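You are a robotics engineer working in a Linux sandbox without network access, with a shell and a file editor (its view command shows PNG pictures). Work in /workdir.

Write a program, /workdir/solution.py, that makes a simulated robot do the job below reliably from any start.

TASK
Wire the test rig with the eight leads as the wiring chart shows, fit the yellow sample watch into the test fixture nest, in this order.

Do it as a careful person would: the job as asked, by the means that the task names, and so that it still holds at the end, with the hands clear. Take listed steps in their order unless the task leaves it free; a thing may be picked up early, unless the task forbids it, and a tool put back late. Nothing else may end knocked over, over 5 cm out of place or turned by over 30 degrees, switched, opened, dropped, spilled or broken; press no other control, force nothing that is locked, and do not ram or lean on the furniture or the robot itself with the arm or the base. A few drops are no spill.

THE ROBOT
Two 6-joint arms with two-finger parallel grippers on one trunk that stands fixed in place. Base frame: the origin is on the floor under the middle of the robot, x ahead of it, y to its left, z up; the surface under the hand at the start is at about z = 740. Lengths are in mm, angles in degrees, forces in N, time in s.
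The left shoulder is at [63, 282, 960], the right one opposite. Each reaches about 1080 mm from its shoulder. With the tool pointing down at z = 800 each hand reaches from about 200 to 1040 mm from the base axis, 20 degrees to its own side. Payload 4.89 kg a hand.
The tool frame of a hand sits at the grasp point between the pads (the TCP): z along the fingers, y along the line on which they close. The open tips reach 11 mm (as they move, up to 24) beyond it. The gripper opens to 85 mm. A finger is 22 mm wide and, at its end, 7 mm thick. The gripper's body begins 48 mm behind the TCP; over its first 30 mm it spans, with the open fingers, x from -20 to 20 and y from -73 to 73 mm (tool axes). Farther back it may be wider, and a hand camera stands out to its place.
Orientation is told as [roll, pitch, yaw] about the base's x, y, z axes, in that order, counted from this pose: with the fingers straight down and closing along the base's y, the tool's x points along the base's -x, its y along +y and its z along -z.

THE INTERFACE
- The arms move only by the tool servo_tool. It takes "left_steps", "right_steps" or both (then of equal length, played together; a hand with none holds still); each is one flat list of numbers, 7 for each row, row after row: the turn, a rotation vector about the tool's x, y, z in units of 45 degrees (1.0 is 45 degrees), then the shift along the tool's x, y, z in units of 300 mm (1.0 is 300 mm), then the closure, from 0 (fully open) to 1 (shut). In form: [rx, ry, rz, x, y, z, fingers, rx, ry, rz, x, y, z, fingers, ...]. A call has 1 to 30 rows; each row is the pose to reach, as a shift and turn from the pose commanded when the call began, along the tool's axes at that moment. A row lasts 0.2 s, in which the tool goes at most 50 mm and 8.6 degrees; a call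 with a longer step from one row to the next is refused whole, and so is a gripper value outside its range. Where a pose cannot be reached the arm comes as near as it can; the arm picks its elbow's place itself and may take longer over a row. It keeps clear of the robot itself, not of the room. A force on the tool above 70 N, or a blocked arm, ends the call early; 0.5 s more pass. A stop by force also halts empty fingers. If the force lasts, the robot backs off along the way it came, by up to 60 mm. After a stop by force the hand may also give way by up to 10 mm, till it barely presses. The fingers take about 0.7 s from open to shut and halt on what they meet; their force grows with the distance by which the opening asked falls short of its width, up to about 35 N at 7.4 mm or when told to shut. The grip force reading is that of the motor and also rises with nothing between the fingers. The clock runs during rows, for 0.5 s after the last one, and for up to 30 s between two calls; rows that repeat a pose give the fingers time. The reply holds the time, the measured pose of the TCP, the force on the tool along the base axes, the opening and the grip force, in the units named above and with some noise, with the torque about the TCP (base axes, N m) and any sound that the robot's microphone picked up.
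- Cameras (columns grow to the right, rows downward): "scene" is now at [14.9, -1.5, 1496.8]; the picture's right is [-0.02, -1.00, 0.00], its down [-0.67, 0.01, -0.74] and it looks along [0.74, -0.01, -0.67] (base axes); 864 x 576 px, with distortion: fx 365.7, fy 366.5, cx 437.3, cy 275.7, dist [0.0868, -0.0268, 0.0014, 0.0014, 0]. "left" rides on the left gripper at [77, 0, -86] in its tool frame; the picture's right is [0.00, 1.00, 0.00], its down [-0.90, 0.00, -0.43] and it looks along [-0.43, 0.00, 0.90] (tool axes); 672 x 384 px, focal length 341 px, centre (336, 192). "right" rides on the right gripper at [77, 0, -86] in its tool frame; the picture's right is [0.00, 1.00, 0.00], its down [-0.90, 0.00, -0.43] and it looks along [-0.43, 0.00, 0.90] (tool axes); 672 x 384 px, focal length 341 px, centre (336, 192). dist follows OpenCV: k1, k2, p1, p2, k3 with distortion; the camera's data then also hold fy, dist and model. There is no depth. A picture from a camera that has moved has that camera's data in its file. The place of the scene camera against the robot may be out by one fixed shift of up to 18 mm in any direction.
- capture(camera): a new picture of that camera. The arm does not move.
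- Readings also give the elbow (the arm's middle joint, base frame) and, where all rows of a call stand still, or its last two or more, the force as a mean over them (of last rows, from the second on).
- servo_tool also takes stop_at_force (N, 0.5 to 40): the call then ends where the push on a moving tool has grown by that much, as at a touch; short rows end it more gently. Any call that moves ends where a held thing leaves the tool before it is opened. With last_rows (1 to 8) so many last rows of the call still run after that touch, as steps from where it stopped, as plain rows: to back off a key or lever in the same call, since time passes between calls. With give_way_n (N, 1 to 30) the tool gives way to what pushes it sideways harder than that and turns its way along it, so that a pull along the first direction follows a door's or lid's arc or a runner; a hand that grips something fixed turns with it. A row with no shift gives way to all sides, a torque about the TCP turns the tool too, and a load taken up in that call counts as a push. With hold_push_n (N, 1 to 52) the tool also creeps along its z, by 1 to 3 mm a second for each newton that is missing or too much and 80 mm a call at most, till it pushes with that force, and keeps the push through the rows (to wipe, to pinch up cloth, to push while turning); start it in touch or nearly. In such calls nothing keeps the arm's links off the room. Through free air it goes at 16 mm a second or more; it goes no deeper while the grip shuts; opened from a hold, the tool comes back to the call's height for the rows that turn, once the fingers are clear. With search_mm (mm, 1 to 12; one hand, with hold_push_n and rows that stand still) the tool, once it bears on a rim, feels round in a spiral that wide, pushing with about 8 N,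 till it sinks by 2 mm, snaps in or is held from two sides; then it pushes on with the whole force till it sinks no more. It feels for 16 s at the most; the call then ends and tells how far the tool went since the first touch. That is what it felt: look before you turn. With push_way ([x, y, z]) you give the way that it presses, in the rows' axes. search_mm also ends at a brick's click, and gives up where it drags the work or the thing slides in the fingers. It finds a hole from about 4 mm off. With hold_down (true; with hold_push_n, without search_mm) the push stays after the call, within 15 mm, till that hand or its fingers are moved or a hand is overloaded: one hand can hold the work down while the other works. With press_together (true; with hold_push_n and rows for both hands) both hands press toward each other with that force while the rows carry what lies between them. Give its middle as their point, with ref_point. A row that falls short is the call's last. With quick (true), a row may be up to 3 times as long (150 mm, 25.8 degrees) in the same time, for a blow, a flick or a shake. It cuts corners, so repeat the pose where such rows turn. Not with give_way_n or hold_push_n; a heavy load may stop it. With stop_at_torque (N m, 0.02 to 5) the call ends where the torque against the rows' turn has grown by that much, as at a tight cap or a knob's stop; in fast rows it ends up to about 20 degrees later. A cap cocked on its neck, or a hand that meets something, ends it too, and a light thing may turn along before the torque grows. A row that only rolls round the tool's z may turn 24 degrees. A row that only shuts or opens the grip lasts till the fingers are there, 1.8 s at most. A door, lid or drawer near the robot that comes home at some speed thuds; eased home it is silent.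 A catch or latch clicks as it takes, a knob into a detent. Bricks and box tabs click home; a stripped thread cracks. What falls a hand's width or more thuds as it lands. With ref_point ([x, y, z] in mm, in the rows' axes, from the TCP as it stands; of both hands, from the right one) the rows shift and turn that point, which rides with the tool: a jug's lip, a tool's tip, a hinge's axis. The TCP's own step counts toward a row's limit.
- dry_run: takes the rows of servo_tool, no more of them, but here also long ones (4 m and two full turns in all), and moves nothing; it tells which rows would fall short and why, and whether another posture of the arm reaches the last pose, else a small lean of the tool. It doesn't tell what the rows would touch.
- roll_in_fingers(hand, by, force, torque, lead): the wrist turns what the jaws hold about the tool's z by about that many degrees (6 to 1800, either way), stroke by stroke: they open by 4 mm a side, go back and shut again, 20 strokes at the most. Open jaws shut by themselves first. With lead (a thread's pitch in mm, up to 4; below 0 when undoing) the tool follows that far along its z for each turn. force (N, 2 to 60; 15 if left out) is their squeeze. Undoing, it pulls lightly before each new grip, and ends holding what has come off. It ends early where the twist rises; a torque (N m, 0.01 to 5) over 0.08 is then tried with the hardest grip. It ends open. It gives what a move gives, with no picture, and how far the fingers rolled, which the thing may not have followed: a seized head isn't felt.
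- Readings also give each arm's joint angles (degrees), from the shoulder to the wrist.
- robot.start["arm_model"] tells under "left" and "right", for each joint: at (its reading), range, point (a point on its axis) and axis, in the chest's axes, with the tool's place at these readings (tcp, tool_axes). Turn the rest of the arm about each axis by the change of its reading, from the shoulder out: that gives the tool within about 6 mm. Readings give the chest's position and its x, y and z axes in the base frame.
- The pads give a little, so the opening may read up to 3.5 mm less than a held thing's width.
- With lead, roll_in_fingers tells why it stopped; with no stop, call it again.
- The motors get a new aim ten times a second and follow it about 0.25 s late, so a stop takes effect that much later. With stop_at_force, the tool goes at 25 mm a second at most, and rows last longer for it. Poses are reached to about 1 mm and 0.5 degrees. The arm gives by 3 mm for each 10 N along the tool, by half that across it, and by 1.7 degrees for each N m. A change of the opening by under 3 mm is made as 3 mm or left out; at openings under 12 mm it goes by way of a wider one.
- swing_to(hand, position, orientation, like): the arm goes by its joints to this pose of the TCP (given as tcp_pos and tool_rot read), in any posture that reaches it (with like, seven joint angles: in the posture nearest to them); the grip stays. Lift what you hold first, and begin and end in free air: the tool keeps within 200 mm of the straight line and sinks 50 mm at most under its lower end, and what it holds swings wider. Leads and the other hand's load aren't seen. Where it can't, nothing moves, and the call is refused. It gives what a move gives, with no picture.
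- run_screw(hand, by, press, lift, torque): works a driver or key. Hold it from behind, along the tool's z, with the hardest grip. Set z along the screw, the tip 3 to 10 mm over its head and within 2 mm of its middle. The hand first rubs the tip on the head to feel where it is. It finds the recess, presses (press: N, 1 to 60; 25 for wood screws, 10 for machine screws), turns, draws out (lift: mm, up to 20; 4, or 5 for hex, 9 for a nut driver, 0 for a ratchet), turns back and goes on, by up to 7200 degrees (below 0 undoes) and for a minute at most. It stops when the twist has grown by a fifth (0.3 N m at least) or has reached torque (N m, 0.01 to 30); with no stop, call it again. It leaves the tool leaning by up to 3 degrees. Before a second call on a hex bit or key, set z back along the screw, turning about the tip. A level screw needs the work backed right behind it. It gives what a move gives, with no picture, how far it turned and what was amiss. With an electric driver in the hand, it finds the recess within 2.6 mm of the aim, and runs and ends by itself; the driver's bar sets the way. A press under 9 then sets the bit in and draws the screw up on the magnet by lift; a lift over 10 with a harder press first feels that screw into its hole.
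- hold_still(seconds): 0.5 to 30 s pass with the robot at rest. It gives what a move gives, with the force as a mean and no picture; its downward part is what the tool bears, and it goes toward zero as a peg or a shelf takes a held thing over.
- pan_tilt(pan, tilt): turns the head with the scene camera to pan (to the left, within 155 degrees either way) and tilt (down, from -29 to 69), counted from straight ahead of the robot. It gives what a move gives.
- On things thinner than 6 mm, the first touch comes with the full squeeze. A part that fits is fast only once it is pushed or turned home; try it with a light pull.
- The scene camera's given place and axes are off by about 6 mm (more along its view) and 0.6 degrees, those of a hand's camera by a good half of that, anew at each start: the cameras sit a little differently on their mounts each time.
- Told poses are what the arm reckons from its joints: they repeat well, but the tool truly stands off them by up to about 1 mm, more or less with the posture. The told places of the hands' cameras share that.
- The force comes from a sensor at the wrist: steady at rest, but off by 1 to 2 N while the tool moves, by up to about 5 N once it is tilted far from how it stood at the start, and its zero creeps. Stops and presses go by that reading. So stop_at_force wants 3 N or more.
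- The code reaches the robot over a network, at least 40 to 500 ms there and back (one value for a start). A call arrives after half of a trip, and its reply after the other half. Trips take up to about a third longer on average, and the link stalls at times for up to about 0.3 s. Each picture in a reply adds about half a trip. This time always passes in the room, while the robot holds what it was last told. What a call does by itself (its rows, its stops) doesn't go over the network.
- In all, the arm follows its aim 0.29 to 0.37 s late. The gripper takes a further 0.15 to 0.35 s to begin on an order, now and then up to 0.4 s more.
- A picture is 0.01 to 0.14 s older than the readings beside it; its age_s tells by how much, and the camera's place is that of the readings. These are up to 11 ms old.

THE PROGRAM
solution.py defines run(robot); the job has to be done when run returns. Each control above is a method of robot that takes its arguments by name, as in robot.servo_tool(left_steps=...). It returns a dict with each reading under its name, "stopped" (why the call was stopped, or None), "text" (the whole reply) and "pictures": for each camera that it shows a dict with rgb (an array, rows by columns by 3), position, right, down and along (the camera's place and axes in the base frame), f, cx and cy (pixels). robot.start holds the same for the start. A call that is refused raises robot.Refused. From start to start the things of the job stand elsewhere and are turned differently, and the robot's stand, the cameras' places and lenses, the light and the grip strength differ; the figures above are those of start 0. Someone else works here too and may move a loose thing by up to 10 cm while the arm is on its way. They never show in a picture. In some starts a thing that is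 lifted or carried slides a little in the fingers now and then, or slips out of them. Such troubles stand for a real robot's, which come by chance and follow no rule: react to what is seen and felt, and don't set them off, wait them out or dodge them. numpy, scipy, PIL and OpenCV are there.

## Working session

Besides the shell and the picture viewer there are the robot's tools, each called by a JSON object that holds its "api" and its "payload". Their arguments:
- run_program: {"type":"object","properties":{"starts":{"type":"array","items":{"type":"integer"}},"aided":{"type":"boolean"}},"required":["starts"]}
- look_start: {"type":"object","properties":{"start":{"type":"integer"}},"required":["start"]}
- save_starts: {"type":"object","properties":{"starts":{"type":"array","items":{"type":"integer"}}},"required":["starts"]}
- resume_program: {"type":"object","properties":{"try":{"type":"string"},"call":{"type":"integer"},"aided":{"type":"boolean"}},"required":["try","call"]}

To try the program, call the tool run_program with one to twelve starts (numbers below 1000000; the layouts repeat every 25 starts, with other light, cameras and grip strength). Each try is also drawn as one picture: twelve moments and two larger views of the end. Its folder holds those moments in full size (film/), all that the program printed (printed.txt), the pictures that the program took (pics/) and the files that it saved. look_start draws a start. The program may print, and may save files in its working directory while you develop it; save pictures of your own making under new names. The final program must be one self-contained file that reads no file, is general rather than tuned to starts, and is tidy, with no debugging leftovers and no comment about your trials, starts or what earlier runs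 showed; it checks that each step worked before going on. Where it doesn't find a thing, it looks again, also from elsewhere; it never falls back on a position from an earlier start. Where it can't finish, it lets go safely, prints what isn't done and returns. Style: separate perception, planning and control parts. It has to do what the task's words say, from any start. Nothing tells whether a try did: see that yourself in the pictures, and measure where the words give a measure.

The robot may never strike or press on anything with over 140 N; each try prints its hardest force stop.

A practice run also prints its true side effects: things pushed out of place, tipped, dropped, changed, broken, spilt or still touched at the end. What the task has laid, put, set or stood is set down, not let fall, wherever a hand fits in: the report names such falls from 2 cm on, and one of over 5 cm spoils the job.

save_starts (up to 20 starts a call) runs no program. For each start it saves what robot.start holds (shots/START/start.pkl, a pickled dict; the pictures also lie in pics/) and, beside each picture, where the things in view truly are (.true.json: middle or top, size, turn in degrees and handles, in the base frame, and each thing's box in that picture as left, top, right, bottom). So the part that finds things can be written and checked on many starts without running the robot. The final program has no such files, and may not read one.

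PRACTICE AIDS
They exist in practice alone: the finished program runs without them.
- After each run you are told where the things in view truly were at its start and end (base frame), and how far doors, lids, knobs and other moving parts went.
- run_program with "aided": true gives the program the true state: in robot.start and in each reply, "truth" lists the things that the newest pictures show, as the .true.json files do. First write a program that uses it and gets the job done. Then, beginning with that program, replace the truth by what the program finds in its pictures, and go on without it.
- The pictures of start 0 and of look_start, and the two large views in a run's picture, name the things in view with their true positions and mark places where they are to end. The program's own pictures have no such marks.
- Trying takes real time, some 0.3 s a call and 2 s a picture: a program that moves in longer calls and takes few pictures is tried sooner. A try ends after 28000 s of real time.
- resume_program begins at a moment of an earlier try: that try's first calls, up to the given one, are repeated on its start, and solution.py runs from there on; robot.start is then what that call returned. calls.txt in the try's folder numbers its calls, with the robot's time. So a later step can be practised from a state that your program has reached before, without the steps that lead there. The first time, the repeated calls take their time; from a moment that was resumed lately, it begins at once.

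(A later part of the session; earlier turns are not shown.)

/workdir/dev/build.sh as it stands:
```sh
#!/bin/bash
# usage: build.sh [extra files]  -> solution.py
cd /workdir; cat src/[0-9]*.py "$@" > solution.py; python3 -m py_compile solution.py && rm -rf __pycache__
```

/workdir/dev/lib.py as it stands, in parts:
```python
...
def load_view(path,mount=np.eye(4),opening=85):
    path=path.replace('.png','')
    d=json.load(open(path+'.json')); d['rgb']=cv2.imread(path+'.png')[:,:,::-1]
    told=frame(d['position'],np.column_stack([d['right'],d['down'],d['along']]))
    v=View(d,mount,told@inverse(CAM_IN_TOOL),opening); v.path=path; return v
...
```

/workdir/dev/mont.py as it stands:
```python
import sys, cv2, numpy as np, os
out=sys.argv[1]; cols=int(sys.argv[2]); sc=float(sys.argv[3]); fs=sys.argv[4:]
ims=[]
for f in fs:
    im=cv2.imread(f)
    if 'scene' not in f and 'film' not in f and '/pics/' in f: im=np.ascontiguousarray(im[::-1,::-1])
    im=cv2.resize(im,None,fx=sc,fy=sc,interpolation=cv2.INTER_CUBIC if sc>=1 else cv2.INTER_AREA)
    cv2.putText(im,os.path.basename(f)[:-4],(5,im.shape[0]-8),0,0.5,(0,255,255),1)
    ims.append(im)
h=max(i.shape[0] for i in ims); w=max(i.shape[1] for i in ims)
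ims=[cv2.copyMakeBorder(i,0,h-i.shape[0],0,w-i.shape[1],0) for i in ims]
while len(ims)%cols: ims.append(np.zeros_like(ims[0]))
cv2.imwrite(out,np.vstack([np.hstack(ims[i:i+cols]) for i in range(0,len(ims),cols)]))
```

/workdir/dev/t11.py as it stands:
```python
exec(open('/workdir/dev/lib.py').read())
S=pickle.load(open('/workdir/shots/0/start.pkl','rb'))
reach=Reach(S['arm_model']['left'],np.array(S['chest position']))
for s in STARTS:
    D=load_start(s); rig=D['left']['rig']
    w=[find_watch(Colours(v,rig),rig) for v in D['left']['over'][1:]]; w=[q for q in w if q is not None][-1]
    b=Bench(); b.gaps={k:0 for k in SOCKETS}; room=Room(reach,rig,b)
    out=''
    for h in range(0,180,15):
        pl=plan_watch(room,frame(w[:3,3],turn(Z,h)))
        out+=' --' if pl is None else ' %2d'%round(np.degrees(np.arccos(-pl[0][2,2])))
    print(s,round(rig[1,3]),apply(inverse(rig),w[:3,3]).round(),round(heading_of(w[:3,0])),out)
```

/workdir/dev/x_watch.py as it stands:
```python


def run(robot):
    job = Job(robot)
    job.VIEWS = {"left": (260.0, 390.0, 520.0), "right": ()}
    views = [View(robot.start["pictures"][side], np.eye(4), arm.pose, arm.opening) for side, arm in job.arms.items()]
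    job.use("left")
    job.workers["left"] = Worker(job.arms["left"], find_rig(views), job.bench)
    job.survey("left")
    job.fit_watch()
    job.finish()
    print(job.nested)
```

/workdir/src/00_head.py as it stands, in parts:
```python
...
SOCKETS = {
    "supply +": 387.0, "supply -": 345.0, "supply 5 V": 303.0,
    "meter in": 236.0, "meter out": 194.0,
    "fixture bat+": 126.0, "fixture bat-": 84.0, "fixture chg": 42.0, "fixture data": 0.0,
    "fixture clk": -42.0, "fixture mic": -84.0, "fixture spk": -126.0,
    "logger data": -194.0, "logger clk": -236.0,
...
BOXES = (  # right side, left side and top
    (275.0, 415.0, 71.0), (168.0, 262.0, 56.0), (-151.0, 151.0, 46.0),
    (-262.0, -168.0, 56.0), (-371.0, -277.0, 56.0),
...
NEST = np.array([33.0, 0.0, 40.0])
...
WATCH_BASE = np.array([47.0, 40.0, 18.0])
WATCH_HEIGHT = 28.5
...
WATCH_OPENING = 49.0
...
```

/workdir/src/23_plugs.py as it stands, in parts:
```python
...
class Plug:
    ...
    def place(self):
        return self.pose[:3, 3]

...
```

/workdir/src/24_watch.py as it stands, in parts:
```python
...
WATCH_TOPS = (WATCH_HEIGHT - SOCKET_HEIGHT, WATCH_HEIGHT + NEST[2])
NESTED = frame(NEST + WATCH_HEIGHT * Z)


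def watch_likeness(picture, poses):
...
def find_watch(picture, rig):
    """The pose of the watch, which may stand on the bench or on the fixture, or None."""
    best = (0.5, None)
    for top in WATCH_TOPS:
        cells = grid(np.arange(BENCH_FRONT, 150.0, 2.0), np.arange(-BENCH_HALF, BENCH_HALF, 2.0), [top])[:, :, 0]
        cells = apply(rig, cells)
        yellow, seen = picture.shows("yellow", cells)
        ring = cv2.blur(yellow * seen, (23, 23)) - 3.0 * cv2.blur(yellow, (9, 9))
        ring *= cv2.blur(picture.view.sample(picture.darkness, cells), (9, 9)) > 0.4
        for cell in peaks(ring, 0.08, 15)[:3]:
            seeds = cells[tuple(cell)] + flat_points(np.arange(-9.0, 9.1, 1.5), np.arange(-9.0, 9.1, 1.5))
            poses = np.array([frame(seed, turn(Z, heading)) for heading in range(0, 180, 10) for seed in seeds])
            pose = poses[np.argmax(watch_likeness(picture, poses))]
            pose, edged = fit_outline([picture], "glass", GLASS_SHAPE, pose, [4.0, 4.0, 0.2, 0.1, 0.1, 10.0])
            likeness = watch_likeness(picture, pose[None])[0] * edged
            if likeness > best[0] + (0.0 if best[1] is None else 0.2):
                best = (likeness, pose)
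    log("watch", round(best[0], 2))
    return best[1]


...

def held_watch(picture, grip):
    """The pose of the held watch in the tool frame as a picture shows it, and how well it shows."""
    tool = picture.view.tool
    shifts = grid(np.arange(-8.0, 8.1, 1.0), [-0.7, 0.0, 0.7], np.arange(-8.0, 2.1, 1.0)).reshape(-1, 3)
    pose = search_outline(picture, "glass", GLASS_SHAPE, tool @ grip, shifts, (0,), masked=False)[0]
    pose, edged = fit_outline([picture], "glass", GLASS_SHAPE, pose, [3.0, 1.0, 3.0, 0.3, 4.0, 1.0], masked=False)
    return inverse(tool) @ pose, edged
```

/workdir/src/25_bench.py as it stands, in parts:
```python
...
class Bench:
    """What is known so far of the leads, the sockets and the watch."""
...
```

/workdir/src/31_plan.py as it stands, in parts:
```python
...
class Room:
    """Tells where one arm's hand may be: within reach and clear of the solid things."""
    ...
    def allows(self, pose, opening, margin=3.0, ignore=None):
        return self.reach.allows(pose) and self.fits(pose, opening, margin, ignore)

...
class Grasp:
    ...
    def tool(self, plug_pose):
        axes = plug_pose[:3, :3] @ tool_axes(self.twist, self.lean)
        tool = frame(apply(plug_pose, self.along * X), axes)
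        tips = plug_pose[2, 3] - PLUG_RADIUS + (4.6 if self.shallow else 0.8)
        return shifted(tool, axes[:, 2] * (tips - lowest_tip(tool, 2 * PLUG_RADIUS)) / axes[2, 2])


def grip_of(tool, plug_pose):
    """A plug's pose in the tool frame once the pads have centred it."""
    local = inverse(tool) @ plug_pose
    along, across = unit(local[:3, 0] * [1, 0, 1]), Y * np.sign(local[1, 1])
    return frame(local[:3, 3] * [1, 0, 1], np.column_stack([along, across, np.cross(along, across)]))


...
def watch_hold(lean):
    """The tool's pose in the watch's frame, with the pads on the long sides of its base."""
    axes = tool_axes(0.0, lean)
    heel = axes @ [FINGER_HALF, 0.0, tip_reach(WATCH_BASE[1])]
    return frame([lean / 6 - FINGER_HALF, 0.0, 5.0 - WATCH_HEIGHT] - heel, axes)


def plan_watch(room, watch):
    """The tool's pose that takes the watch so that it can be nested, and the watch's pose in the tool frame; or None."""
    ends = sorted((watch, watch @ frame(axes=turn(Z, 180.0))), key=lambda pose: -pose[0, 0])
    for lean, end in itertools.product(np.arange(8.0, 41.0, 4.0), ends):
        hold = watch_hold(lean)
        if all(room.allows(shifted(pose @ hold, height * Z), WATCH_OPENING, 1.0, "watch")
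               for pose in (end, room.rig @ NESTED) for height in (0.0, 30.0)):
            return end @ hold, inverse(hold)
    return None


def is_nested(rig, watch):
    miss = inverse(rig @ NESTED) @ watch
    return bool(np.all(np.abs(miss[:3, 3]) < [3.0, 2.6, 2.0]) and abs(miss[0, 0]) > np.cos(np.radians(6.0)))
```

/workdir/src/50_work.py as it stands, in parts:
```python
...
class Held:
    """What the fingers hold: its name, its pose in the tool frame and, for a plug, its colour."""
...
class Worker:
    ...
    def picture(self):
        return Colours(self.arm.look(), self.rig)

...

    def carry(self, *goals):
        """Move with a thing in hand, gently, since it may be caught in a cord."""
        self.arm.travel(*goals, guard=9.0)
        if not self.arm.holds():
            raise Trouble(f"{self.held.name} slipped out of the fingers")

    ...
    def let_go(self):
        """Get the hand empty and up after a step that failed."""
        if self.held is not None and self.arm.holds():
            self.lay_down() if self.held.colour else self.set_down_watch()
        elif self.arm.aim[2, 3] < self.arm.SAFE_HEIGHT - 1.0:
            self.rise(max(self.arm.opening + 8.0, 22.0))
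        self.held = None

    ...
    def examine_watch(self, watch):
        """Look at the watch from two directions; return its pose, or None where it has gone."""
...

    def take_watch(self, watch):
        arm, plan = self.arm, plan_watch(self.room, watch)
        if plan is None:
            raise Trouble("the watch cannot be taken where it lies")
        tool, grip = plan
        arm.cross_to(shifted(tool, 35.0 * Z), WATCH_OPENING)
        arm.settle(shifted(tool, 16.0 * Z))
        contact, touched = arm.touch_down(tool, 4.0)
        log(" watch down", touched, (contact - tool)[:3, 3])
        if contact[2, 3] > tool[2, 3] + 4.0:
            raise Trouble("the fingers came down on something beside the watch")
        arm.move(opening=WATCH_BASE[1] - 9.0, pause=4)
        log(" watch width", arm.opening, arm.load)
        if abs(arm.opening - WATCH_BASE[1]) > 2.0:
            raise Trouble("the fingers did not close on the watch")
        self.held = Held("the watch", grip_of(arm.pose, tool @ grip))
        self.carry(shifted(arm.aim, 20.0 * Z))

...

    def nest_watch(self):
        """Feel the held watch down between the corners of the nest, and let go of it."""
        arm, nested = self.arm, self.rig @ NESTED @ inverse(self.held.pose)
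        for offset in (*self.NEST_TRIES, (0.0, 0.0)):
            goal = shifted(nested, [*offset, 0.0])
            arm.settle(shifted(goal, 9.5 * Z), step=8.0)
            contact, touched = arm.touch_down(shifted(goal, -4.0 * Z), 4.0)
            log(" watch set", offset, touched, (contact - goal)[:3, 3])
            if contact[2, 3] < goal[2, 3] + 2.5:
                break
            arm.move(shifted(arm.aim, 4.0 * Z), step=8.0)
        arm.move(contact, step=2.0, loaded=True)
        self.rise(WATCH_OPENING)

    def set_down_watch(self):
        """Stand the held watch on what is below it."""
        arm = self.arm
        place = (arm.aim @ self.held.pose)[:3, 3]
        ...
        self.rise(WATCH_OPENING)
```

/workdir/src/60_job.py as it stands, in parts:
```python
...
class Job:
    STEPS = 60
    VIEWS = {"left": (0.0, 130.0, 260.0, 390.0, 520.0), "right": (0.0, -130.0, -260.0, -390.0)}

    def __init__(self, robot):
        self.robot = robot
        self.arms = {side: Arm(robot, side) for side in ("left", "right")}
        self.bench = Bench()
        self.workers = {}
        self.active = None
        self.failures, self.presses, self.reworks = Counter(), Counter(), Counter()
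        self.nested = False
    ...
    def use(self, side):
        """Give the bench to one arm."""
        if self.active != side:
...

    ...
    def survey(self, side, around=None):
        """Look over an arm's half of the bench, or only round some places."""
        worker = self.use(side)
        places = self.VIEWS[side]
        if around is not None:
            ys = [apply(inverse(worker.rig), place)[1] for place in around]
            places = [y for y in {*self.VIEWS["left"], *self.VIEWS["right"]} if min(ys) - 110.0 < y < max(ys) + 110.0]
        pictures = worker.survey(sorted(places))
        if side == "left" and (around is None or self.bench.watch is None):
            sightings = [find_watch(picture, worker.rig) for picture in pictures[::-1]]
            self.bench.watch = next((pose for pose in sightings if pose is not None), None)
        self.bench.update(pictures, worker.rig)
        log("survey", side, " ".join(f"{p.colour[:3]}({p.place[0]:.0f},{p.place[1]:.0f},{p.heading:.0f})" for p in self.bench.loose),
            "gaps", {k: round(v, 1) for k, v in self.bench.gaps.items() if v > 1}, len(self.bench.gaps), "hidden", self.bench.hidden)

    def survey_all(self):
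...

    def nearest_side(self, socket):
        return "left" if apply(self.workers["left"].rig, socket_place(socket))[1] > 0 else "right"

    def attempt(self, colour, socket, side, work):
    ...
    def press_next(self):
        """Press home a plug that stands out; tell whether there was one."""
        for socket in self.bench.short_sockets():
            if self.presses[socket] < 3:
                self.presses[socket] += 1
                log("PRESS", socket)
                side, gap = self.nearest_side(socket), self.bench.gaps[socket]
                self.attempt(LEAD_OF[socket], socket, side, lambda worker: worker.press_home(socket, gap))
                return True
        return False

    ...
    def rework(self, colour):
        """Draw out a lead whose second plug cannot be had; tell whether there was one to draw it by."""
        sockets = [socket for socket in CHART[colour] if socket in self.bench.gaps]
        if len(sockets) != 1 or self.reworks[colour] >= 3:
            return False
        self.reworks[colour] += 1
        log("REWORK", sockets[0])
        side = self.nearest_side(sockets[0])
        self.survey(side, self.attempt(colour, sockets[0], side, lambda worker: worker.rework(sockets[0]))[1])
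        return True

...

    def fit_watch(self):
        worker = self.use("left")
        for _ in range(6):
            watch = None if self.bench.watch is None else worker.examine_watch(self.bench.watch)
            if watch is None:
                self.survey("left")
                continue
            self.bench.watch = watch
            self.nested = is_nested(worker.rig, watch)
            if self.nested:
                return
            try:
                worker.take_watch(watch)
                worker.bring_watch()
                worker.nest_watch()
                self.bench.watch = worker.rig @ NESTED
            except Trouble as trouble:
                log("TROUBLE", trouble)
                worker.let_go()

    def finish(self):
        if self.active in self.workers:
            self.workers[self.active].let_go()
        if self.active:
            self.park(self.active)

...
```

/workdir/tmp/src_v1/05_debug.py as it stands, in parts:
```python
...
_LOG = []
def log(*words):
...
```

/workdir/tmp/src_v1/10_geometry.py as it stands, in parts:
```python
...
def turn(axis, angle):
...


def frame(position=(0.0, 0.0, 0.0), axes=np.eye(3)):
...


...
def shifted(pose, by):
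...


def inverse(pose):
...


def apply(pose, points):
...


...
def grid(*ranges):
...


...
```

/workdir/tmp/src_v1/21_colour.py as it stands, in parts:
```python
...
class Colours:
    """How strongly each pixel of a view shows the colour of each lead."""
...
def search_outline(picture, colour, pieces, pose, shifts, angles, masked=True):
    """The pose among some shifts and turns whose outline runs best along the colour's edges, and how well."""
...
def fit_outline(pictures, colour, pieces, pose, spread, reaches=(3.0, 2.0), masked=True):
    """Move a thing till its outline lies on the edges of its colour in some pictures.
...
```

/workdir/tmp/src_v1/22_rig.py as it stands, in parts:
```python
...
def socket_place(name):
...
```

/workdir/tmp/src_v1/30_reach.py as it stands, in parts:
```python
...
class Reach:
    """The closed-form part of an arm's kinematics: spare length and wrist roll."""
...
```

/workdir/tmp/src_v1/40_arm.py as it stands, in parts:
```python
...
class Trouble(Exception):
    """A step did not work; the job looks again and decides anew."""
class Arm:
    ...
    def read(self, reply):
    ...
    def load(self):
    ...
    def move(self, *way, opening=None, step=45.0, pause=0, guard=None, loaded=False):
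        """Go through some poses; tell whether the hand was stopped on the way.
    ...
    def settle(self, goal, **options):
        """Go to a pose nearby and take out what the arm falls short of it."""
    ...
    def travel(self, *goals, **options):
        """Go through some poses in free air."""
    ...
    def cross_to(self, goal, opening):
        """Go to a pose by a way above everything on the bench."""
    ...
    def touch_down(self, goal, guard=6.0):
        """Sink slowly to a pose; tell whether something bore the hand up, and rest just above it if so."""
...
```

{"api": "run_program", "payload": {"starts": [1,3,4]}}

```text
start 1: the program ran to its end; ended at 94 s after 58 calls; force stops 0; side effects: none; picture: runs/010_start1/film.png
truly, at the start (base frame, mm): red lead middle [769.0, 302.0, 743.0]; red plug middle [677.0, 341.0, 747.0], turned -115.0 degrees; red plug middle [658.0, 301.0, 747.0], turned -115.0 degrees; black lead middle [844.0, 143.0, 743.0]; black plug middle [745.0, 169.0, 747.0], turned -79.0 degrees; black plug middle [753.0, 126.0, 747.0], turned -79.0 degrees; yellow lead middle [858.0, 403.0, 743.0]; yellow plug middle [786.0, 368.0, 747.0], turned -89.0 degrees; yellow plug middle [787.0, 324.0, 747.0], turned -89.0 degrees; orange lead middle [833.0, 243.0, 744.0]; orange plug middle [728.0, 265.0, 747.0], turned -72.0 degrees; orange plug middle [741.0, 223.0, 747.0], turned -72.0 degrees; blue lead middle [826.0, -151.0, 743.0]; blue plug middle [716.0, -128.0, 747.0], turned -83.0 degrees; blue plug middle [721.0, -172.0, 747.0], turned -83.0 degrees; white lead middle [844.0, 2.0, 744.0]
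truly, at the end (base frame, mm): red lead middle [769.0, 302.0, 743.0]; red plug middle [677.0, 341.0, 747.0], turned -115.0 degrees; red plug middle [658.0, 301.0, 747.0], turned -115.0 degrees; black lead middle [844.0, 143.0, 743.0]; black plug middle [745.0, 169.0, 747.0], turned -79.0 degrees; black plug middle [753.0, 126.0, 747.0], turned -79.0 degrees; yellow lead middle [858.0, 403.0, 743.0]; yellow plug middle [786.0, 368.0, 747.0], turned -89.0 degrees; yellow plug middle [787.0, 324.0, 747.0], turned -89.0 degrees; orange lead middle [833.0, 243.0, 744.0]; orange plug middle [728.0, 265.0, 747.0], turned -72.0 degrees; orange plug middle [741.0, 223.0, 747.0], turned -72.0 degrees; blue lead middle [826.0, -151.0, 743.0]; blue plug middle [716.0, -128.0, 747.0], turned -83.0 degrees; blue plug middle [721.0, -172.0, 747.0], turned -83.0 degrees; white lead middle [844.0, 2.0, 744.0]
False

start 3: the program ran to its end; ended at 104 s after 58 calls; force stops 0; side effects: none; picture: runs/010_start3/film.png
truly, at the start (base frame, mm): red lead middle [861.0, 259.0, 758.0]; red plug middle [781.0, 212.0, 747.0], turned -67.0 degrees; red plug middle [798.0, 172.0, 747.0], turned -67.0 degrees; black lead middle [865.0, -16.0, 751.0]; black plug middle [784.0, -18.0, 747.0], turned -70.0 degrees; black plug middle [799.0, -60.0, 747.0], turned -70.0 degrees; yellow lead middle [800.0, 300.0, 743.0]; yellow plug middle [691.0, 306.0, 747.0], turned -82.0 degrees; yellow plug middle [697.0, 263.0, 747.0], turned -82.0 degrees; orange lead middle [825.0, 120.0, 743.0]; orange plug middle [724.0, 79.0, 747.0], turned -56.0 degrees; orange plug middle [748.0, 43.0, 747.0], turned -56.0 degrees; blue lead middle [778.0, -372.0, 743.0]; blue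 plug middle [696.0, -297.0, 747.0], turned -121.0 degrees; blue plug middle [673.0, -335.0, 747.0], turned -121.0 degrees; white lead middle [779.0, -71.0, 743.0]
truly, at the end (base frame, mm): red lead middle [861.0, 259.0, 758.0]; red plug middle [781.0, 212.0, 747.0], turned -67.0 degrees; red plug middle [798.0, 172.0, 747.0], turned -67.0 degrees; black lead middle [865.0, -16.0, 751.0]; black plug middle [784.0, -18.0, 747.0], turned -70.0 degrees; black plug middle [799.0, -60.0, 747.0], turned -70.0 degrees; yellow lead middle [800.0, 300.0, 743.0]; yellow plug middle [691.0, 306.0, 747.0], turned -82.0 degrees; yellow plug middle [697.0, 263.0, 747.0], turned -82.0 degrees; orange lead middle [825.0, 120.0, 743.0]; orange plug middle [724.0, 79.0, 747.0], turned -56.0 degrees; orange plug middle [748.0, 43.0, 747.0], turned -56.0 degrees; blue lead middle [778.0, -372.0, 743.0]; blue plug middle [696.0, -297.0, 747.0], turned -121.0 degrees; blue plug middle [673.0, -335.0, 747.0], turned -121.0 degrees; white lead middle [779.0, -71.0, 743.0]
False

start 4: the program ran to its end; ended at 96 s after 58 calls; force stops 0; side effects: none; picture: runs/010_start4/film.png
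truly, at the start (base frame, mm): red lead middle [851.0, 233.0, 743.0]; red plug middle [758.0, 261.0, 747.0], turned -88.0 degrees; red plug middle [759.0, 217.0, 747.0], turned -88.0 degrees; black lead middle [805.0, 91.0, 743.0]; black plug middle [702.0, 58.0, 747.0], turned -61.0 degrees; black plug middle [723.0, 19.0, 747.0], turned -61.0 degrees; yellow lead middle [840.0, 330.0, 743.0]; yellow plug middle [753.0, 347.0, 747.0], turned -106.0 degrees; yellow plug middle [741.0, 304.0, 747.0], turned -106.0 degrees; orange lead middle [849.0, 157.0, 746.0]; orange plug middle [757.0, 185.0, 747.0], turned -94.0 degrees; orange plug middle [754.0, 141.0, 747.0], turned -94.0 degrees; blue lead middle [870.0, -277.0, 776.0]; blue plug middle [788.0, -236.0, 747.0], turned -103.0 degrees; blue plug middle [777.0, -279.0, 747.0], turned -103.0 degrees; white lead middle [814.0, -57.0, 743.0]
truly, at the end (base frame, mm): red lead middle [851.0, 233.0, 743.0]; red plug middle [758.0, 261.0, 747.0], turned -88.0 degrees; red plug middle [759.0, 217.0, 747.0], turned -88.0 degrees; black lead middle [805.0, 91.0, 743.0]; black plug middle [702.0, 58.0, 747.0], turned -61.0 degrees; black plug middle [723.0, 19.0, 747.0], turned -61.0 degrees; yellow lead middle [840.0, 330.0, 743.0]; yellow plug middle [753.0, 347.0, 747.0], turned -106.0 degrees; yellow plug middle [741.0, 304.0, 747.0], turned -106.0 degrees; orange lead middle [849.0, 157.0, 746.0]; orange plug middle [757.0, 185.0, 747.0], turned -94.0 degrees; orange plug middle [754.0, 141.0, 747.0], turned -94.0 degrees; blue lead middle [870.0, -277.0, 776.0]; blue plug middle [788.0, -236.0, 747.0], turned -103.0 degrees; blue plug middle [777.0, -279.0, 747.0], turned -103.0 degrees; white lead middle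 [814.0, -57.0, 743.0]
False
```

```bash
cd /workdir && sed -i 's/(-151.0, 151.0, 46.0)/(-151.0, 151.0, 41.0)/' src/00_head.py && sed -i 's/w=\[q for q in w if q is not None\]\[-1\]/w=([rig@frame([-70,575,-1.5])]+[q for q in w if q is not None])[-1]/' dev/t11.py && python3 dev/t11.py
```

```text
1 85 [-29. 458.  -2.] -4   8  8 20 20  8  8  8  8  8  8  8  8
2 -15 [-121.  429.   -2.] 141  20 20 20 20 20 20 20 20 20 20 20 20
3 -66 [-70. 575.  -2.] 0  28 28 28 28 28 28 28 28 28 28 28 28
4 -15 [-217.  465.   -2.] 14  20 20 20 20 20 20 20 20 20 20 20 20
5 -14 [-70. 575.  -2.] 0  20 20 20 20 20 20 20 20 20 20 20 20
6 -115 [-70. 575.  -2.] 0  36 36 36 36 36 36 36 36 36 36 36 36
7 -65 [-72. 452.  -2.] 8  28 28 28 28 28 28 28 28 28 28 28 28
8 -15 [-112.  452.   -1.] 38  20 20 20 20 20 20 20 20 20 20 20 20
9 -15 [-61. 445.  -2.] 82  20 20 20 20 20 20 20 20 20 20 20 20
10 -65 [-122.  411.   -2.] 115  28 28 28 28 28 28 28 28 28 28 28 28
11 -16 [-64. 460.  -2.] 35  20 20 20 20 20 20 20 20 20 20 20 20
25 35 [-179.  427.   -2.] 152  12 12 12 12 12 12 12 12 12 12 12 12
```

```bash
cd /workdir && sed -i 's/np.arange(8.0, 41.0, 4.0)/np.arange(8.0, 47.0, 2.0)/' src/31_plan.py && cat > dev/t12.py <<'E'
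exec(open('/workdir/dev/lib.py').read())
S=pickle.load(open('/workdir/shots/0/start.pkl','rb'))
reach=Reach(S['arm_model']['left'],np.array(S['chest position']))
for y in (-115,-140,-165,-190):
    rig=frame([900,y,770]); b=Bench(); b.gaps={k:0 for k in SOCKETS}; room=Room(reach,rig,b)
    pl=plan_watch(room,rig@frame([-100,450,-1.5]))
    print(y,pl and round(np.degrees(np.arccos(-pl[0][2,2]))))
E
python3 dev/t12.py; ./dev/build.sh dev/x_watch.py
```

```text
-115 36
-140 42
-165 None
-190 None
```

{"api": "run_program", "payload": {"starts": [6,11]}}

```text
start 6: the program ran to its end; ended at 153 s after 70 calls; force stops 0; side effects: none; picture: runs/011_start6/film.png
truly, at the start (base frame, mm): red lead middle [811.0, 157.0, 743.0]; red plug middle [703.0, 147.0, 747.0], turned -73.0 degrees; red plug middle [716.0, 105.0, 747.0], turned -73.0 degrees; black lead middle [835.0, -77.0, 743.0]; black plug middle [752.0, -41.0, 747.0], turned -122.0 degrees; black plug middle [729.0, -79.0, 747.0], turned -122.0 degrees; yellow lead middle [840.0, 240.0, 743.0]; yellow plug middle [758.0, 234.0, 747.0], turned -91.0 degrees; yellow plug middle [757.0, 190.0, 747.0], turned -91.0 degrees; orange lead middle [858.0, 29.0, 746.0]; orange plug middle [790.0, 54.0, 747.0], turned -108.0 degrees; orange plug middle [776.0, 12.0, 747.0], turned -108.0 degrees; blue lead middle [839.0, -343.0, 743.0]; blue plug middle [733.0, -327.0, 747.0], turned -67.0 degrees; blue plug middle [750.0, -368.0, 747.0], turned -67.0 degrees; white lead middle [844.0, -158.0, 743.0]
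truly, at the end (base frame, mm): red lead middle [811.0, 157.0, 743.0]; red plug middle [703.0, 147.0, 747.0], turned -73.0 degrees; red plug middle [716.0, 105.0, 747.0], turned -73.0 degrees; black lead middle [835.0, -77.0, 743.0]; black plug middle [752.0, -41.0, 747.0], turned -122.0 degrees; black plug middle [729.0, -79.0, 747.0], turned -122.0 degrees; yellow lead middle [840.0, 240.0, 743.0]; yellow plug middle [758.0, 234.0, 747.0], turned -91.0 degrees; yellow plug middle [757.0, 190.0, 747.0], turned -91.0 degrees; orange lead middle [858.0, 29.0, 746.0]; orange plug middle [790.0, 54.0, 747.0], turned -108.0 degrees; orange plug middle [776.0, 12.0, 747.0], turned -108.0 degrees; blue lead middle [839.0, -343.0, 743.0]; blue plug middle [733.0, -327.0, 747.0], turned -67.0 degrees; blue plug middle [750.0, -368.0, 747.0], turned -67.0 degrees; white lead middle [844.0, -158.0, 743.0]
False

start 11: the program ran to its end; ended at 105 s after 48 calls; force stops 0; side effects: none; picture: runs/011_start11/film.png
truly, at the start (base frame, mm): red lead middle [872.0, 235.0, 743.0]; red plug middle [804.0, 229.0, 747.0], turned -80.0 degrees; red plug middle [811.0, 185.0, 747.0], turned -80.0 degrees; black lead middle [870.0, 12.0, 743.0]; black plug middle [811.0, -20.0, 747.0], turned -96.0 degrees; black plug middle [807.0, -64.0, 747.0], turned -96.0 degrees; yellow lead middle [832.0, 388.0, 743.0]; yellow plug middle [728.0, 411.0, 747.0], turned -59.0 degrees; yellow plug middle [751.0, 373.0, 747.0], turned -59.0 degrees; orange lead middle [762.0, 163.0, 743.0]; orange plug middle [653.0, 164.0, 747.0], turned -79.0 degrees; orange plug middle [662.0, 121.0, 747.0], turned -79.0 degrees; blue lead middle [822.0, -210.0, 743.0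]; blue plug middle [711.0, -219.0, 747.0], turned -73.0 degrees; blue plug middle [724.0, -261.0, 747.0], turned -73.0 degrees; white lead middle [774.0, -48.0, 743.0]
truly, at the end (base frame, mm): red lead middle [872.0, 235.0, 743.0]; red plug middle [804.0, 229.0, 747.0], turned -80.0 degrees; red plug middle [811.0, 185.0, 747.0], turned -80.0 degrees; black lead middle [870.0, 12.0, 743.0]; black plug middle [811.0, -20.0, 747.0], turned -96.0 degrees; black plug middle [807.0, -64.0, 747.0], turned -96.0 degrees; yellow lead middle [832.0, 388.0, 743.0]; yellow plug middle [728.0, 411.0, 747.0], turned -59.0 degrees; yellow plug middle [751.0, 373.0, 747.0], turned -59.0 degrees; orange lead middle [762.0, 163.0, 743.0]; orange plug middle [653.0, 164.0, 747.0], turned -79.0 degrees; orange plug middle [662.0, 121.0, 747.0], turned -79.0 degrees; blue lead middle [822.0, -210.0, 743.0]; blue plug middle [711.0, -219.0, 747.0], turned -73.0 degrees; blue plug middle [724.0, -261.0, 747.0], turned -73.0 degrees; white lead middle [774.0, -48.0, 743.0]
True
```

```bash
cd /workdir && for s in 6 11; do cut -c1-160 runs/011_start$s/log.txt | grep -v '  pic' | head -24; done; ls runs/011_start6/pics/*.png | grep -v 000_ > tmp/l.txt; ls runs/011_start11/pics/*.png | grep -v 000_ > tmp/l2.txt;  python3 dev/mont.py tmp/m.png 2 1 $(sed -n '13,15p' tmp/l.txt) $(sed -n '13,15p' tmp/l2.txt)
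```

```text
  48 watch 0.97
  48 watch 0.5
  48 watch 0.82
  51 survey left red(716,105,-163) red(704,147,-163) bla(753,-42,149) bla(730,-79,149) yel(760,234,179) yel(759,190,179) ora(778,12,162) ora(792,53,162) whi(753
  61 watch 0.68
  66 watch 1.0
  66  tilt [-0.7 -1.4] 0.93
  66  watch at (array([-93.3, 532.3,  -0.7]), 92)
  78  watch down False [ 0.  -0.2  0.5]
  83  watch width 40.0 [0. 0. 0.]
 158  watch held [ 0.7 -0.9 -8.2] [-0.1  1.   0.1] 0.44
 164   STOP stopped in row 7 (left hand): the force on the tool changed by as much as was asked; the c [ 924.4 -115.5  841.1] [-1.1  0.5  1.6]
 166  watch set (0.0, 0.0) True [ 0.2 -0.3  0.2]
 185 watch 0.5
 185 watch 0.5
 185 watch 0.5
 188 survey left red(717,105,-163) red(704,147,-163) bla(753,-41,149) bla(730,-79,149) yel(760,234,179) yel(759,190,179) ora(792,53,162) ora(778,12,162) whi(753
 201 watch 0.5
 201 watch 0.5
 201 watch 0.5
 204 survey left red(717,105,-163) red(704,147,-163) bla(753,-42,149) bla(730,-79,149) yel(760,234,179) yel(759,190,179) ora(778,12,162) ora(792,53,162) whi(753
 217 watch 0.5
 217 watch 0.5
 217 watch 0.5
  45 watch 0.88
  45 watch 0.89
  45 watch 0.5
  48 survey left red(804,228,-170) red(812,185,-170) bla(811,-21,175) bla(807,-62,167) yel(728,410,-149) yel(751,373,-149) ora(653,163,-169) ora(661,121,-169) g
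  57 watch 0.74
  62 watch 0.92
  62  tilt [-0.9  0.2] 0.89
  62  watch at (array([-64.4, 460. ,  -0.8]), 35)
  72  watch down False [ 0.  -0.3 -0.9]
  77  watch width 40.0 [0. 0. 0.]
 149  watch held [-5.   0.1  1.6] [-0.  -0.9 -0.1] 0.6
 159   STOP stopped in row 7 (left hand): the force on the tool changed by as much as was asked; the c [927.7 -15.2 840.1] [ 0.  -0.2  0.4]
 161  watch set (0.0, 0.0) True [-0.2  0.4  0.7]
 169 watch 0.76
 173 watch 0.88
 173  tilt [-0.4 -0.2] 1.0
 173  watch at (array([33.1,  0.3, 68.7]), 0)
```

View /workdir/tmp/m.png

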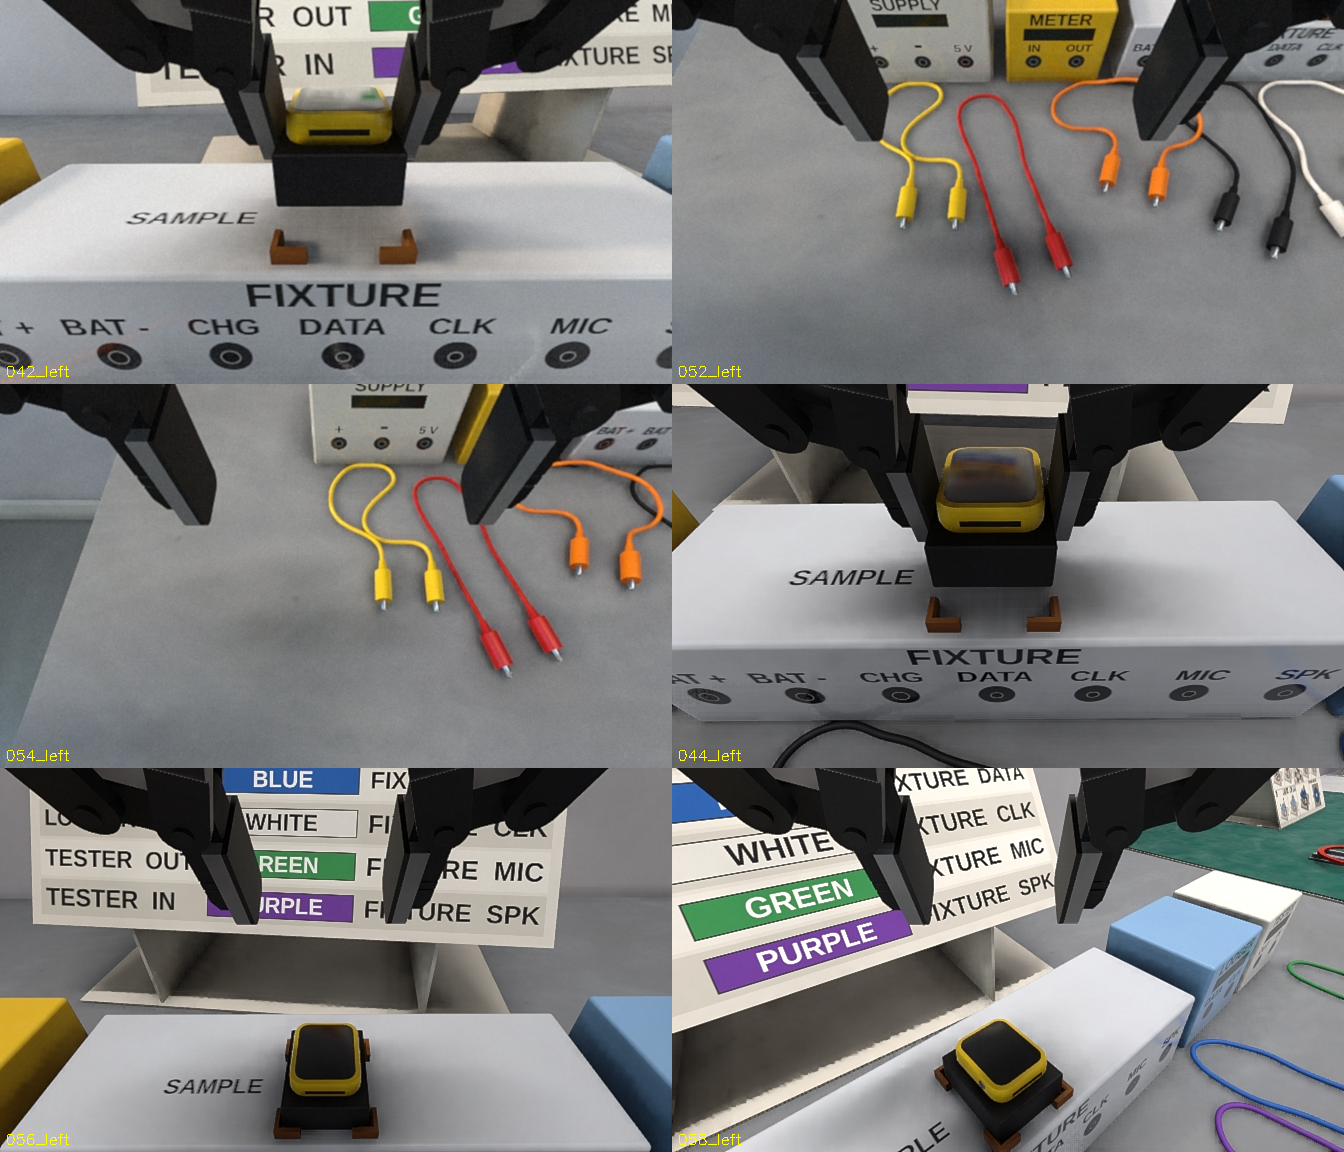

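```bash
cd /workdir && python3 - <<'E'
p='src/24_watch.py'; s=open(p).read()
a=s.index('def held_watch')
s=s[:a]+'''def held_watch(picture, grip):
    """How far the held watch has slid in the fingers, from the foot of its base against the fixture; or None."""
    length, width = WATCH_BASE[:2] / 2
    foot = (grid([-length], [-width, width], [-WATCH_HEIGHT, 7.0 - WATCH_HEIGHT]).reshape(-1, 3),)
    expected = picture.view.tool @ grip
    shifts = grid(np.arange(-9.0, 9.1, 1.0), [-0.6, 0.0, 0.6], np.arange(-9.0, 3.1, 0.6)).reshape(-1, 3)
    pose = search_outline(picture, "black", foot, expected, shifts, (0,))[0]
    pose, edged = fit_outline([picture], "black", foot, pose, [3.0, 1.0, 3.0, 0.5, 0.01, 0.5], tight=True)
    log(" watch held", (inverse(expected) @ pose)[:3, 3], round(edged, 2))
    return (inverse(expected) @ pose)[:3, 3] * [1, 0, 1] if edged > 0.45 else None
'''.replace(", tight=True","")
open(p,'w').write(s)

p='src/31_plan.py'; s=open(p).read()
a=s.index('def plan_watch'); b=s.index('def is_nested')
s=s[:a]+'''def plan_watch(room, watch, goal):
    """The tool's pose that takes the watch for a goal, and the watch's pose in the tool frame; or None."""
    ends = sorted((watch, watch @ frame(axes=turn(Z, 180.0))), key=lambda pose: -pose[0, 0])
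    for lean, end in itertools.product(np.arange(8.0, 39.0, 2.0), ends):
        hold = watch_hold(lean)
        if all(room.allows(shifted(pose @ hold, height * Z), WATCH_OPENING, 1.0, "watch")
               for pose in (end, goal) for height in (0.0, 30.0)):
            return end @ hold, inverse(hold)
    return None


'''+s[b:]
open(p,'w').write(s)

p='src/50_work.py'; s=open(p).read()
a=s.index('    def take_watch'); b=s.index('    def nest_watch')
s=s[:a]+'''    def take_watch(self, tool, grip):
        arm = self.arm
        arm.cross_to(shifted(tool, 35.0 * Z), WATCH_OPENING)
        arm.settle(shifted(tool, 16.0 * Z))
        contact, touched = arm.touch_down(tool, 4.0)
        log(" watch down", touched, (contact - tool)[:3, 3])
        if contact[2, 3] > tool[2, 3] + 4.0:
            raise Trouble("the fingers came down on something beside the watch")
        arm.move(opening=WATCH_BASE[1] - 9.0, pause=4)
        log(" watch width", arm.opening, arm.load)
        if abs(arm.opening - WATCH_BASE[1]) > 2.0:
            raise Trouble("the fingers did not close on the watch")
        self.held = Held("the watch", grip_of(arm.pose, tool @ grip))
        self.carry(shifted(arm.aim, 18.0 * Z))

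    def move_watch(self, watch):
        """Take the watch to its nest, or as far as the bench before it; return where it should be now."""
        arm, nested, halfway = self.arm, self.rig @ NESTED, self.rig @ BEFORE_NEST
        direct = plan_watch(self.room, watch, nested)
        plan = direct or plan_watch(self.room, watch, halfway)
        if plan is None:
            raise Trouble("the watch cannot be taken where it lies")
        self.take_watch(*plan)
        over, front = (shifted(goal @ inverse(self.held.pose), 18.0 * Z) for goal in (nested, halfway))
        if not direct or np.linalg.norm((over - arm.aim)[:3, 3]) > 60.0:
            self.carry(shifted(arm.aim, min(front[0, 3] - arm.aim[0, 3], 0.0) * X))
            self.carry(front, guard=None)
            if not direct:
                self.set_down_watch()
                return halfway
            self.carry(shifted(over, -160.0 * X), guard=None)
        self.carry(over)
        self.nest_watch()
        return nested

'''+s[b:]
s=s.replace('''        arm, nested = self.arm, self.rig @ NESTED @ inverse(self.held.pose)
''','''        slide = held_watch(self.picture(), self.held.pose)
        if slide is not None and np.linalg.norm(slide) > 2.2:
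            self.held.pose = self.held.pose @ frame(slide)
        arm, nested = self.arm, self.rig @ NESTED @ inverse(self.held.pose)
''')
s=s.replace("def carry(self, *goals):","def carry(self, *goals, guard=9.0):").replace("self.arm.travel(*goals, guard=9.0)","self.arm.travel(*goals, guard=guard)")
open(p,'w').write(s)

p='src/24_watch.py'; s=open(p).read()
s=s.replace("NESTED = frame(NEST + WATCH_HEIGHT * Z)\n","NESTED = frame(NEST + WATCH_HEIGHT * Z)\nBEFORE_NEST = frame([-210.0, 0.0, WATCH_TOPS[0]])\n")
open(p,'w').write(s)

p='src/60_job.py'; s=open(p).read()
a=s.index('    def fit_watch'); b=s.index('    def finish')
s=s[:a]+'''    def fit_watch(self):
        bench = self.bench
        for _ in range(self.WATCH_STEPS):
            if bench.watch is None:
                self.survey_all()
            expected = self.workers["left"].rig @ NESTED if bench.watch is None else bench.watch
            worker = self.use(self.nearest_side(expected[:3, 3]))
            bench.watch = worker.examine_watch(expected)
            if bench.watch is None:
                continue
            self.nested = is_nested(worker.rig, bench.watch)
            if self.nested:
                return
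            try:
                bench.watch = worker.move_watch(bench.watch)
            except Trouble as trouble:
                log("TROUBLE", trouble)
                print("trouble:", trouble)  # log
                worker.let_go()

'''+s[b:]
s=s.replace('''    def nearest_side(self, socket):
        return "left" if apply(self.workers["left"].rig, socket_place(socket))[1] > 0 else "right"
''','''    def nearest_side(self, place):
        return "left" if place[1] > 0 else "right"

    def side_for(self, socket):
        return self.nearest_side(apply(self.workers["left"].rig, socket_place(socket)))
''').replace("self.nearest_side(socket)","self.side_for(socket)").replace("self.nearest_side(sockets[0])","self.side_for(sockets[0])")
s=s.replace('''        if side == "left" and (around is None or self.bench.watch is None):
            sightings = [find_watch(picture, worker.rig) for picture in pictures[::-1]]
            self.bench.watch = next((pose for pose in sightings if pose is not None), None)
''','''        sightings = (find_watch(picture, worker.rig) for picture in pictures[::-1])
        self.bench.watch = next((pose for pose in sightings if pose is not None), self.bench.watch)
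''')
s=s.replace("    STEPS = 60\n","    STEPS = 60\n    WATCH_STEPS = 9\n")
open(p,'w').write(s)
p='src/24_watch.py'; s=open(p).read()
s=s.replace('''    log("watch", round(best[0], 2))''','''    if best[1] is not None: log("watch", round(best[0], 2), best[1][:3, 3])''')
open(p,'w').write(s)
E
cat > dev/t13.py <<'E'
exec(open('/workdir/dev/lib.py').read())
for s,n,lean in ((6,'042',36),(11,'044',20)):
    rig,mount=np.load(f'runs/011_start{s}/left_cal.npy')
    v=load_view(f'runs/011_start{s}/pics/{n}_left.png',mount,40)
    for d in ([0,0,0],[4,0,0],[-4,0,0],[0,0,4]):
        print(held_watch(Colours(v,rig),inverse(watch_hold(lean))@frame(d)),_LOG[-1])
E
python3 dev/t13.py; ./dev/build.sh
```

```text
[ 1.6  0.  -1.4]    0  watch held [ 1.6  0.2 -1.4] 0.56
[-2.4  0.  -1.4]    0  watch held [-2.4  0.2 -1.4] 0.56
[ 5.6  0.  -1.4]    0  watch held [ 5.6  0.2 -1.4] 0.56
[ 1.6  0.  -5.4]    0  watch held [ 1.6  0.2 -5.4] 0.56
[ 1.9  0.  -0.7]    0  watch held [ 1.9  0.2 -0.7] 0.54
[-2.1  0.  -0.7]    0  watch held [-2.1  0.2 -0.7] 0.54
[ 6.1  0.  -0.8]    1  watch held [ 6.1  0.2 -0.8] 0.54
[ 1.9  0.  -4.7]    1  watch held [ 1.9  0.2 -4.7] 0.54
```

```bash
cd /workdir && sed -i 's/search_outline(picture, "black", foot/search_outline(picture, "dark", foot/; s/fit_outline(\[picture\], "black", foot/fit_outline([picture], "dark", foot/; s/"glass"/"dark"/g' src/24_watch.py && sed -i 's/"glass"/"dark"/' src/21_colour.py && sed -i 's/for d in (.*/for d in ([0,0,0],[3,0,2]):/' dev/t13.py && python3 dev/t13.py
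```

```text
[ 0.8  0.  -1.1]    0  watch held [ 0.8  0.2 -1.1] 0.56
[-2.3  0.  -3.1]    0  watch held [-2.3  0.2 -3.1] 0.56
[ 1.4  0.  -0.2]    0  watch held [ 1.4  0.2 -0.2] 0.51
[-1.7  0.  -2.2]    0  watch held [-1.7  0.2 -2.2] 0.51
```

```bash
cd /workdir && ./dev/build.sh && cat > dev/sum.py <<'E'
import sys,glob,re
run=sys.argv[1]
for d in sorted(glob.glob(f'/workdir/runs/{run}_start*'),key=lambda d:int(d.split('start')[1])):
    L=[l.rstrip() for l in open(d+'/log.txt')]
    ev=[]; n=0; cur=''
    for l in L:
        t=l.split(None,1)[1]
        if t.startswith('pic'): n+=1
        if t.startswith('PLUG'): cur=t.split()[1]+'>'+t.split('->')[1].strip()
        if t.startswith(('TROUBLE','PRESS','REWORK','lay','draw')): ev.append(f'[{n}] '+t[:70])
        if t.startswith('poke') and not t.startswith('poke (0.0, 0.0)'): ev.append(f'[{n}] {cur} '+t[:30])
        if t.startswith('push 11'): ev.append(f'[{n}] {cur} '+t[:42])
        if t.startswith('watch set') and '(0.0, 0.0)' not in t: ev.append(f'[{n}] '+t[:60])
        if t.startswith('held'):
            m=re.search(r'slip \[([^\]]*)\] \[([^\]]*)\] (\S+)',t); s=[float(x) for x in m[1].split()]; r=[float(x) for x in m[2].split()]
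            if abs(s[0])>2.5 or abs(r[1])>2.5: ev.append(f'[{n}] {cur} slip {s[0]} pitch {r[1]} ({m[3]})')
    print(d.split('/')[-1],n,'pics',open(d+'/printed.txt').read().strip().splitlines()[-1][:150])
    for e in ev[:int(sys.argv[2]) if len(sys.argv)>2 else 14]: print('    ',e)
E
cat > dev/pic.py <<'E'
import sys,glob,subprocess
# pic.py run_start cols scale n1 n2 ... (n = index among the program's own pictures, from 1)
fs=sorted((f for f in glob.glob(f'/workdir/runs/{sys.argv[1]}/pics/*.png') if '/000_' not in f),key=lambda f:int(f.split('/')[-1].split('_')[0]))
subprocess.run(['python3','/workdir/dev/mont.py','/workdir/tmp/m.png',sys.argv[2],sys.argv[3]]+[fs[int(n)-1] for n in sys.argv[4:]])
E
cat > dev/lg.py <<'E'
import sys
# lg.py run_start from to : log lines between picture numbers
n=0
for l in open(f'/workdir/runs/{sys.argv[1]}/log.txt'):
    t=l.rstrip().split(None,1)[1]
    if t.startswith('pic'): n+=1; continue
    if int(sys.argv[2])<=n<=int(sys.argv[3]) and not t.startswith(('seating','heard') if len(sys.argv)<5 else ('xx',)):
        if t.startswith('STOP'): t='STOP '+t[95:]
        print(f'[{n}]',t[:200].replace('Grasp','').replace('opening','op').replace('shallow','sh'))
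E
```

```text
(no output)
```

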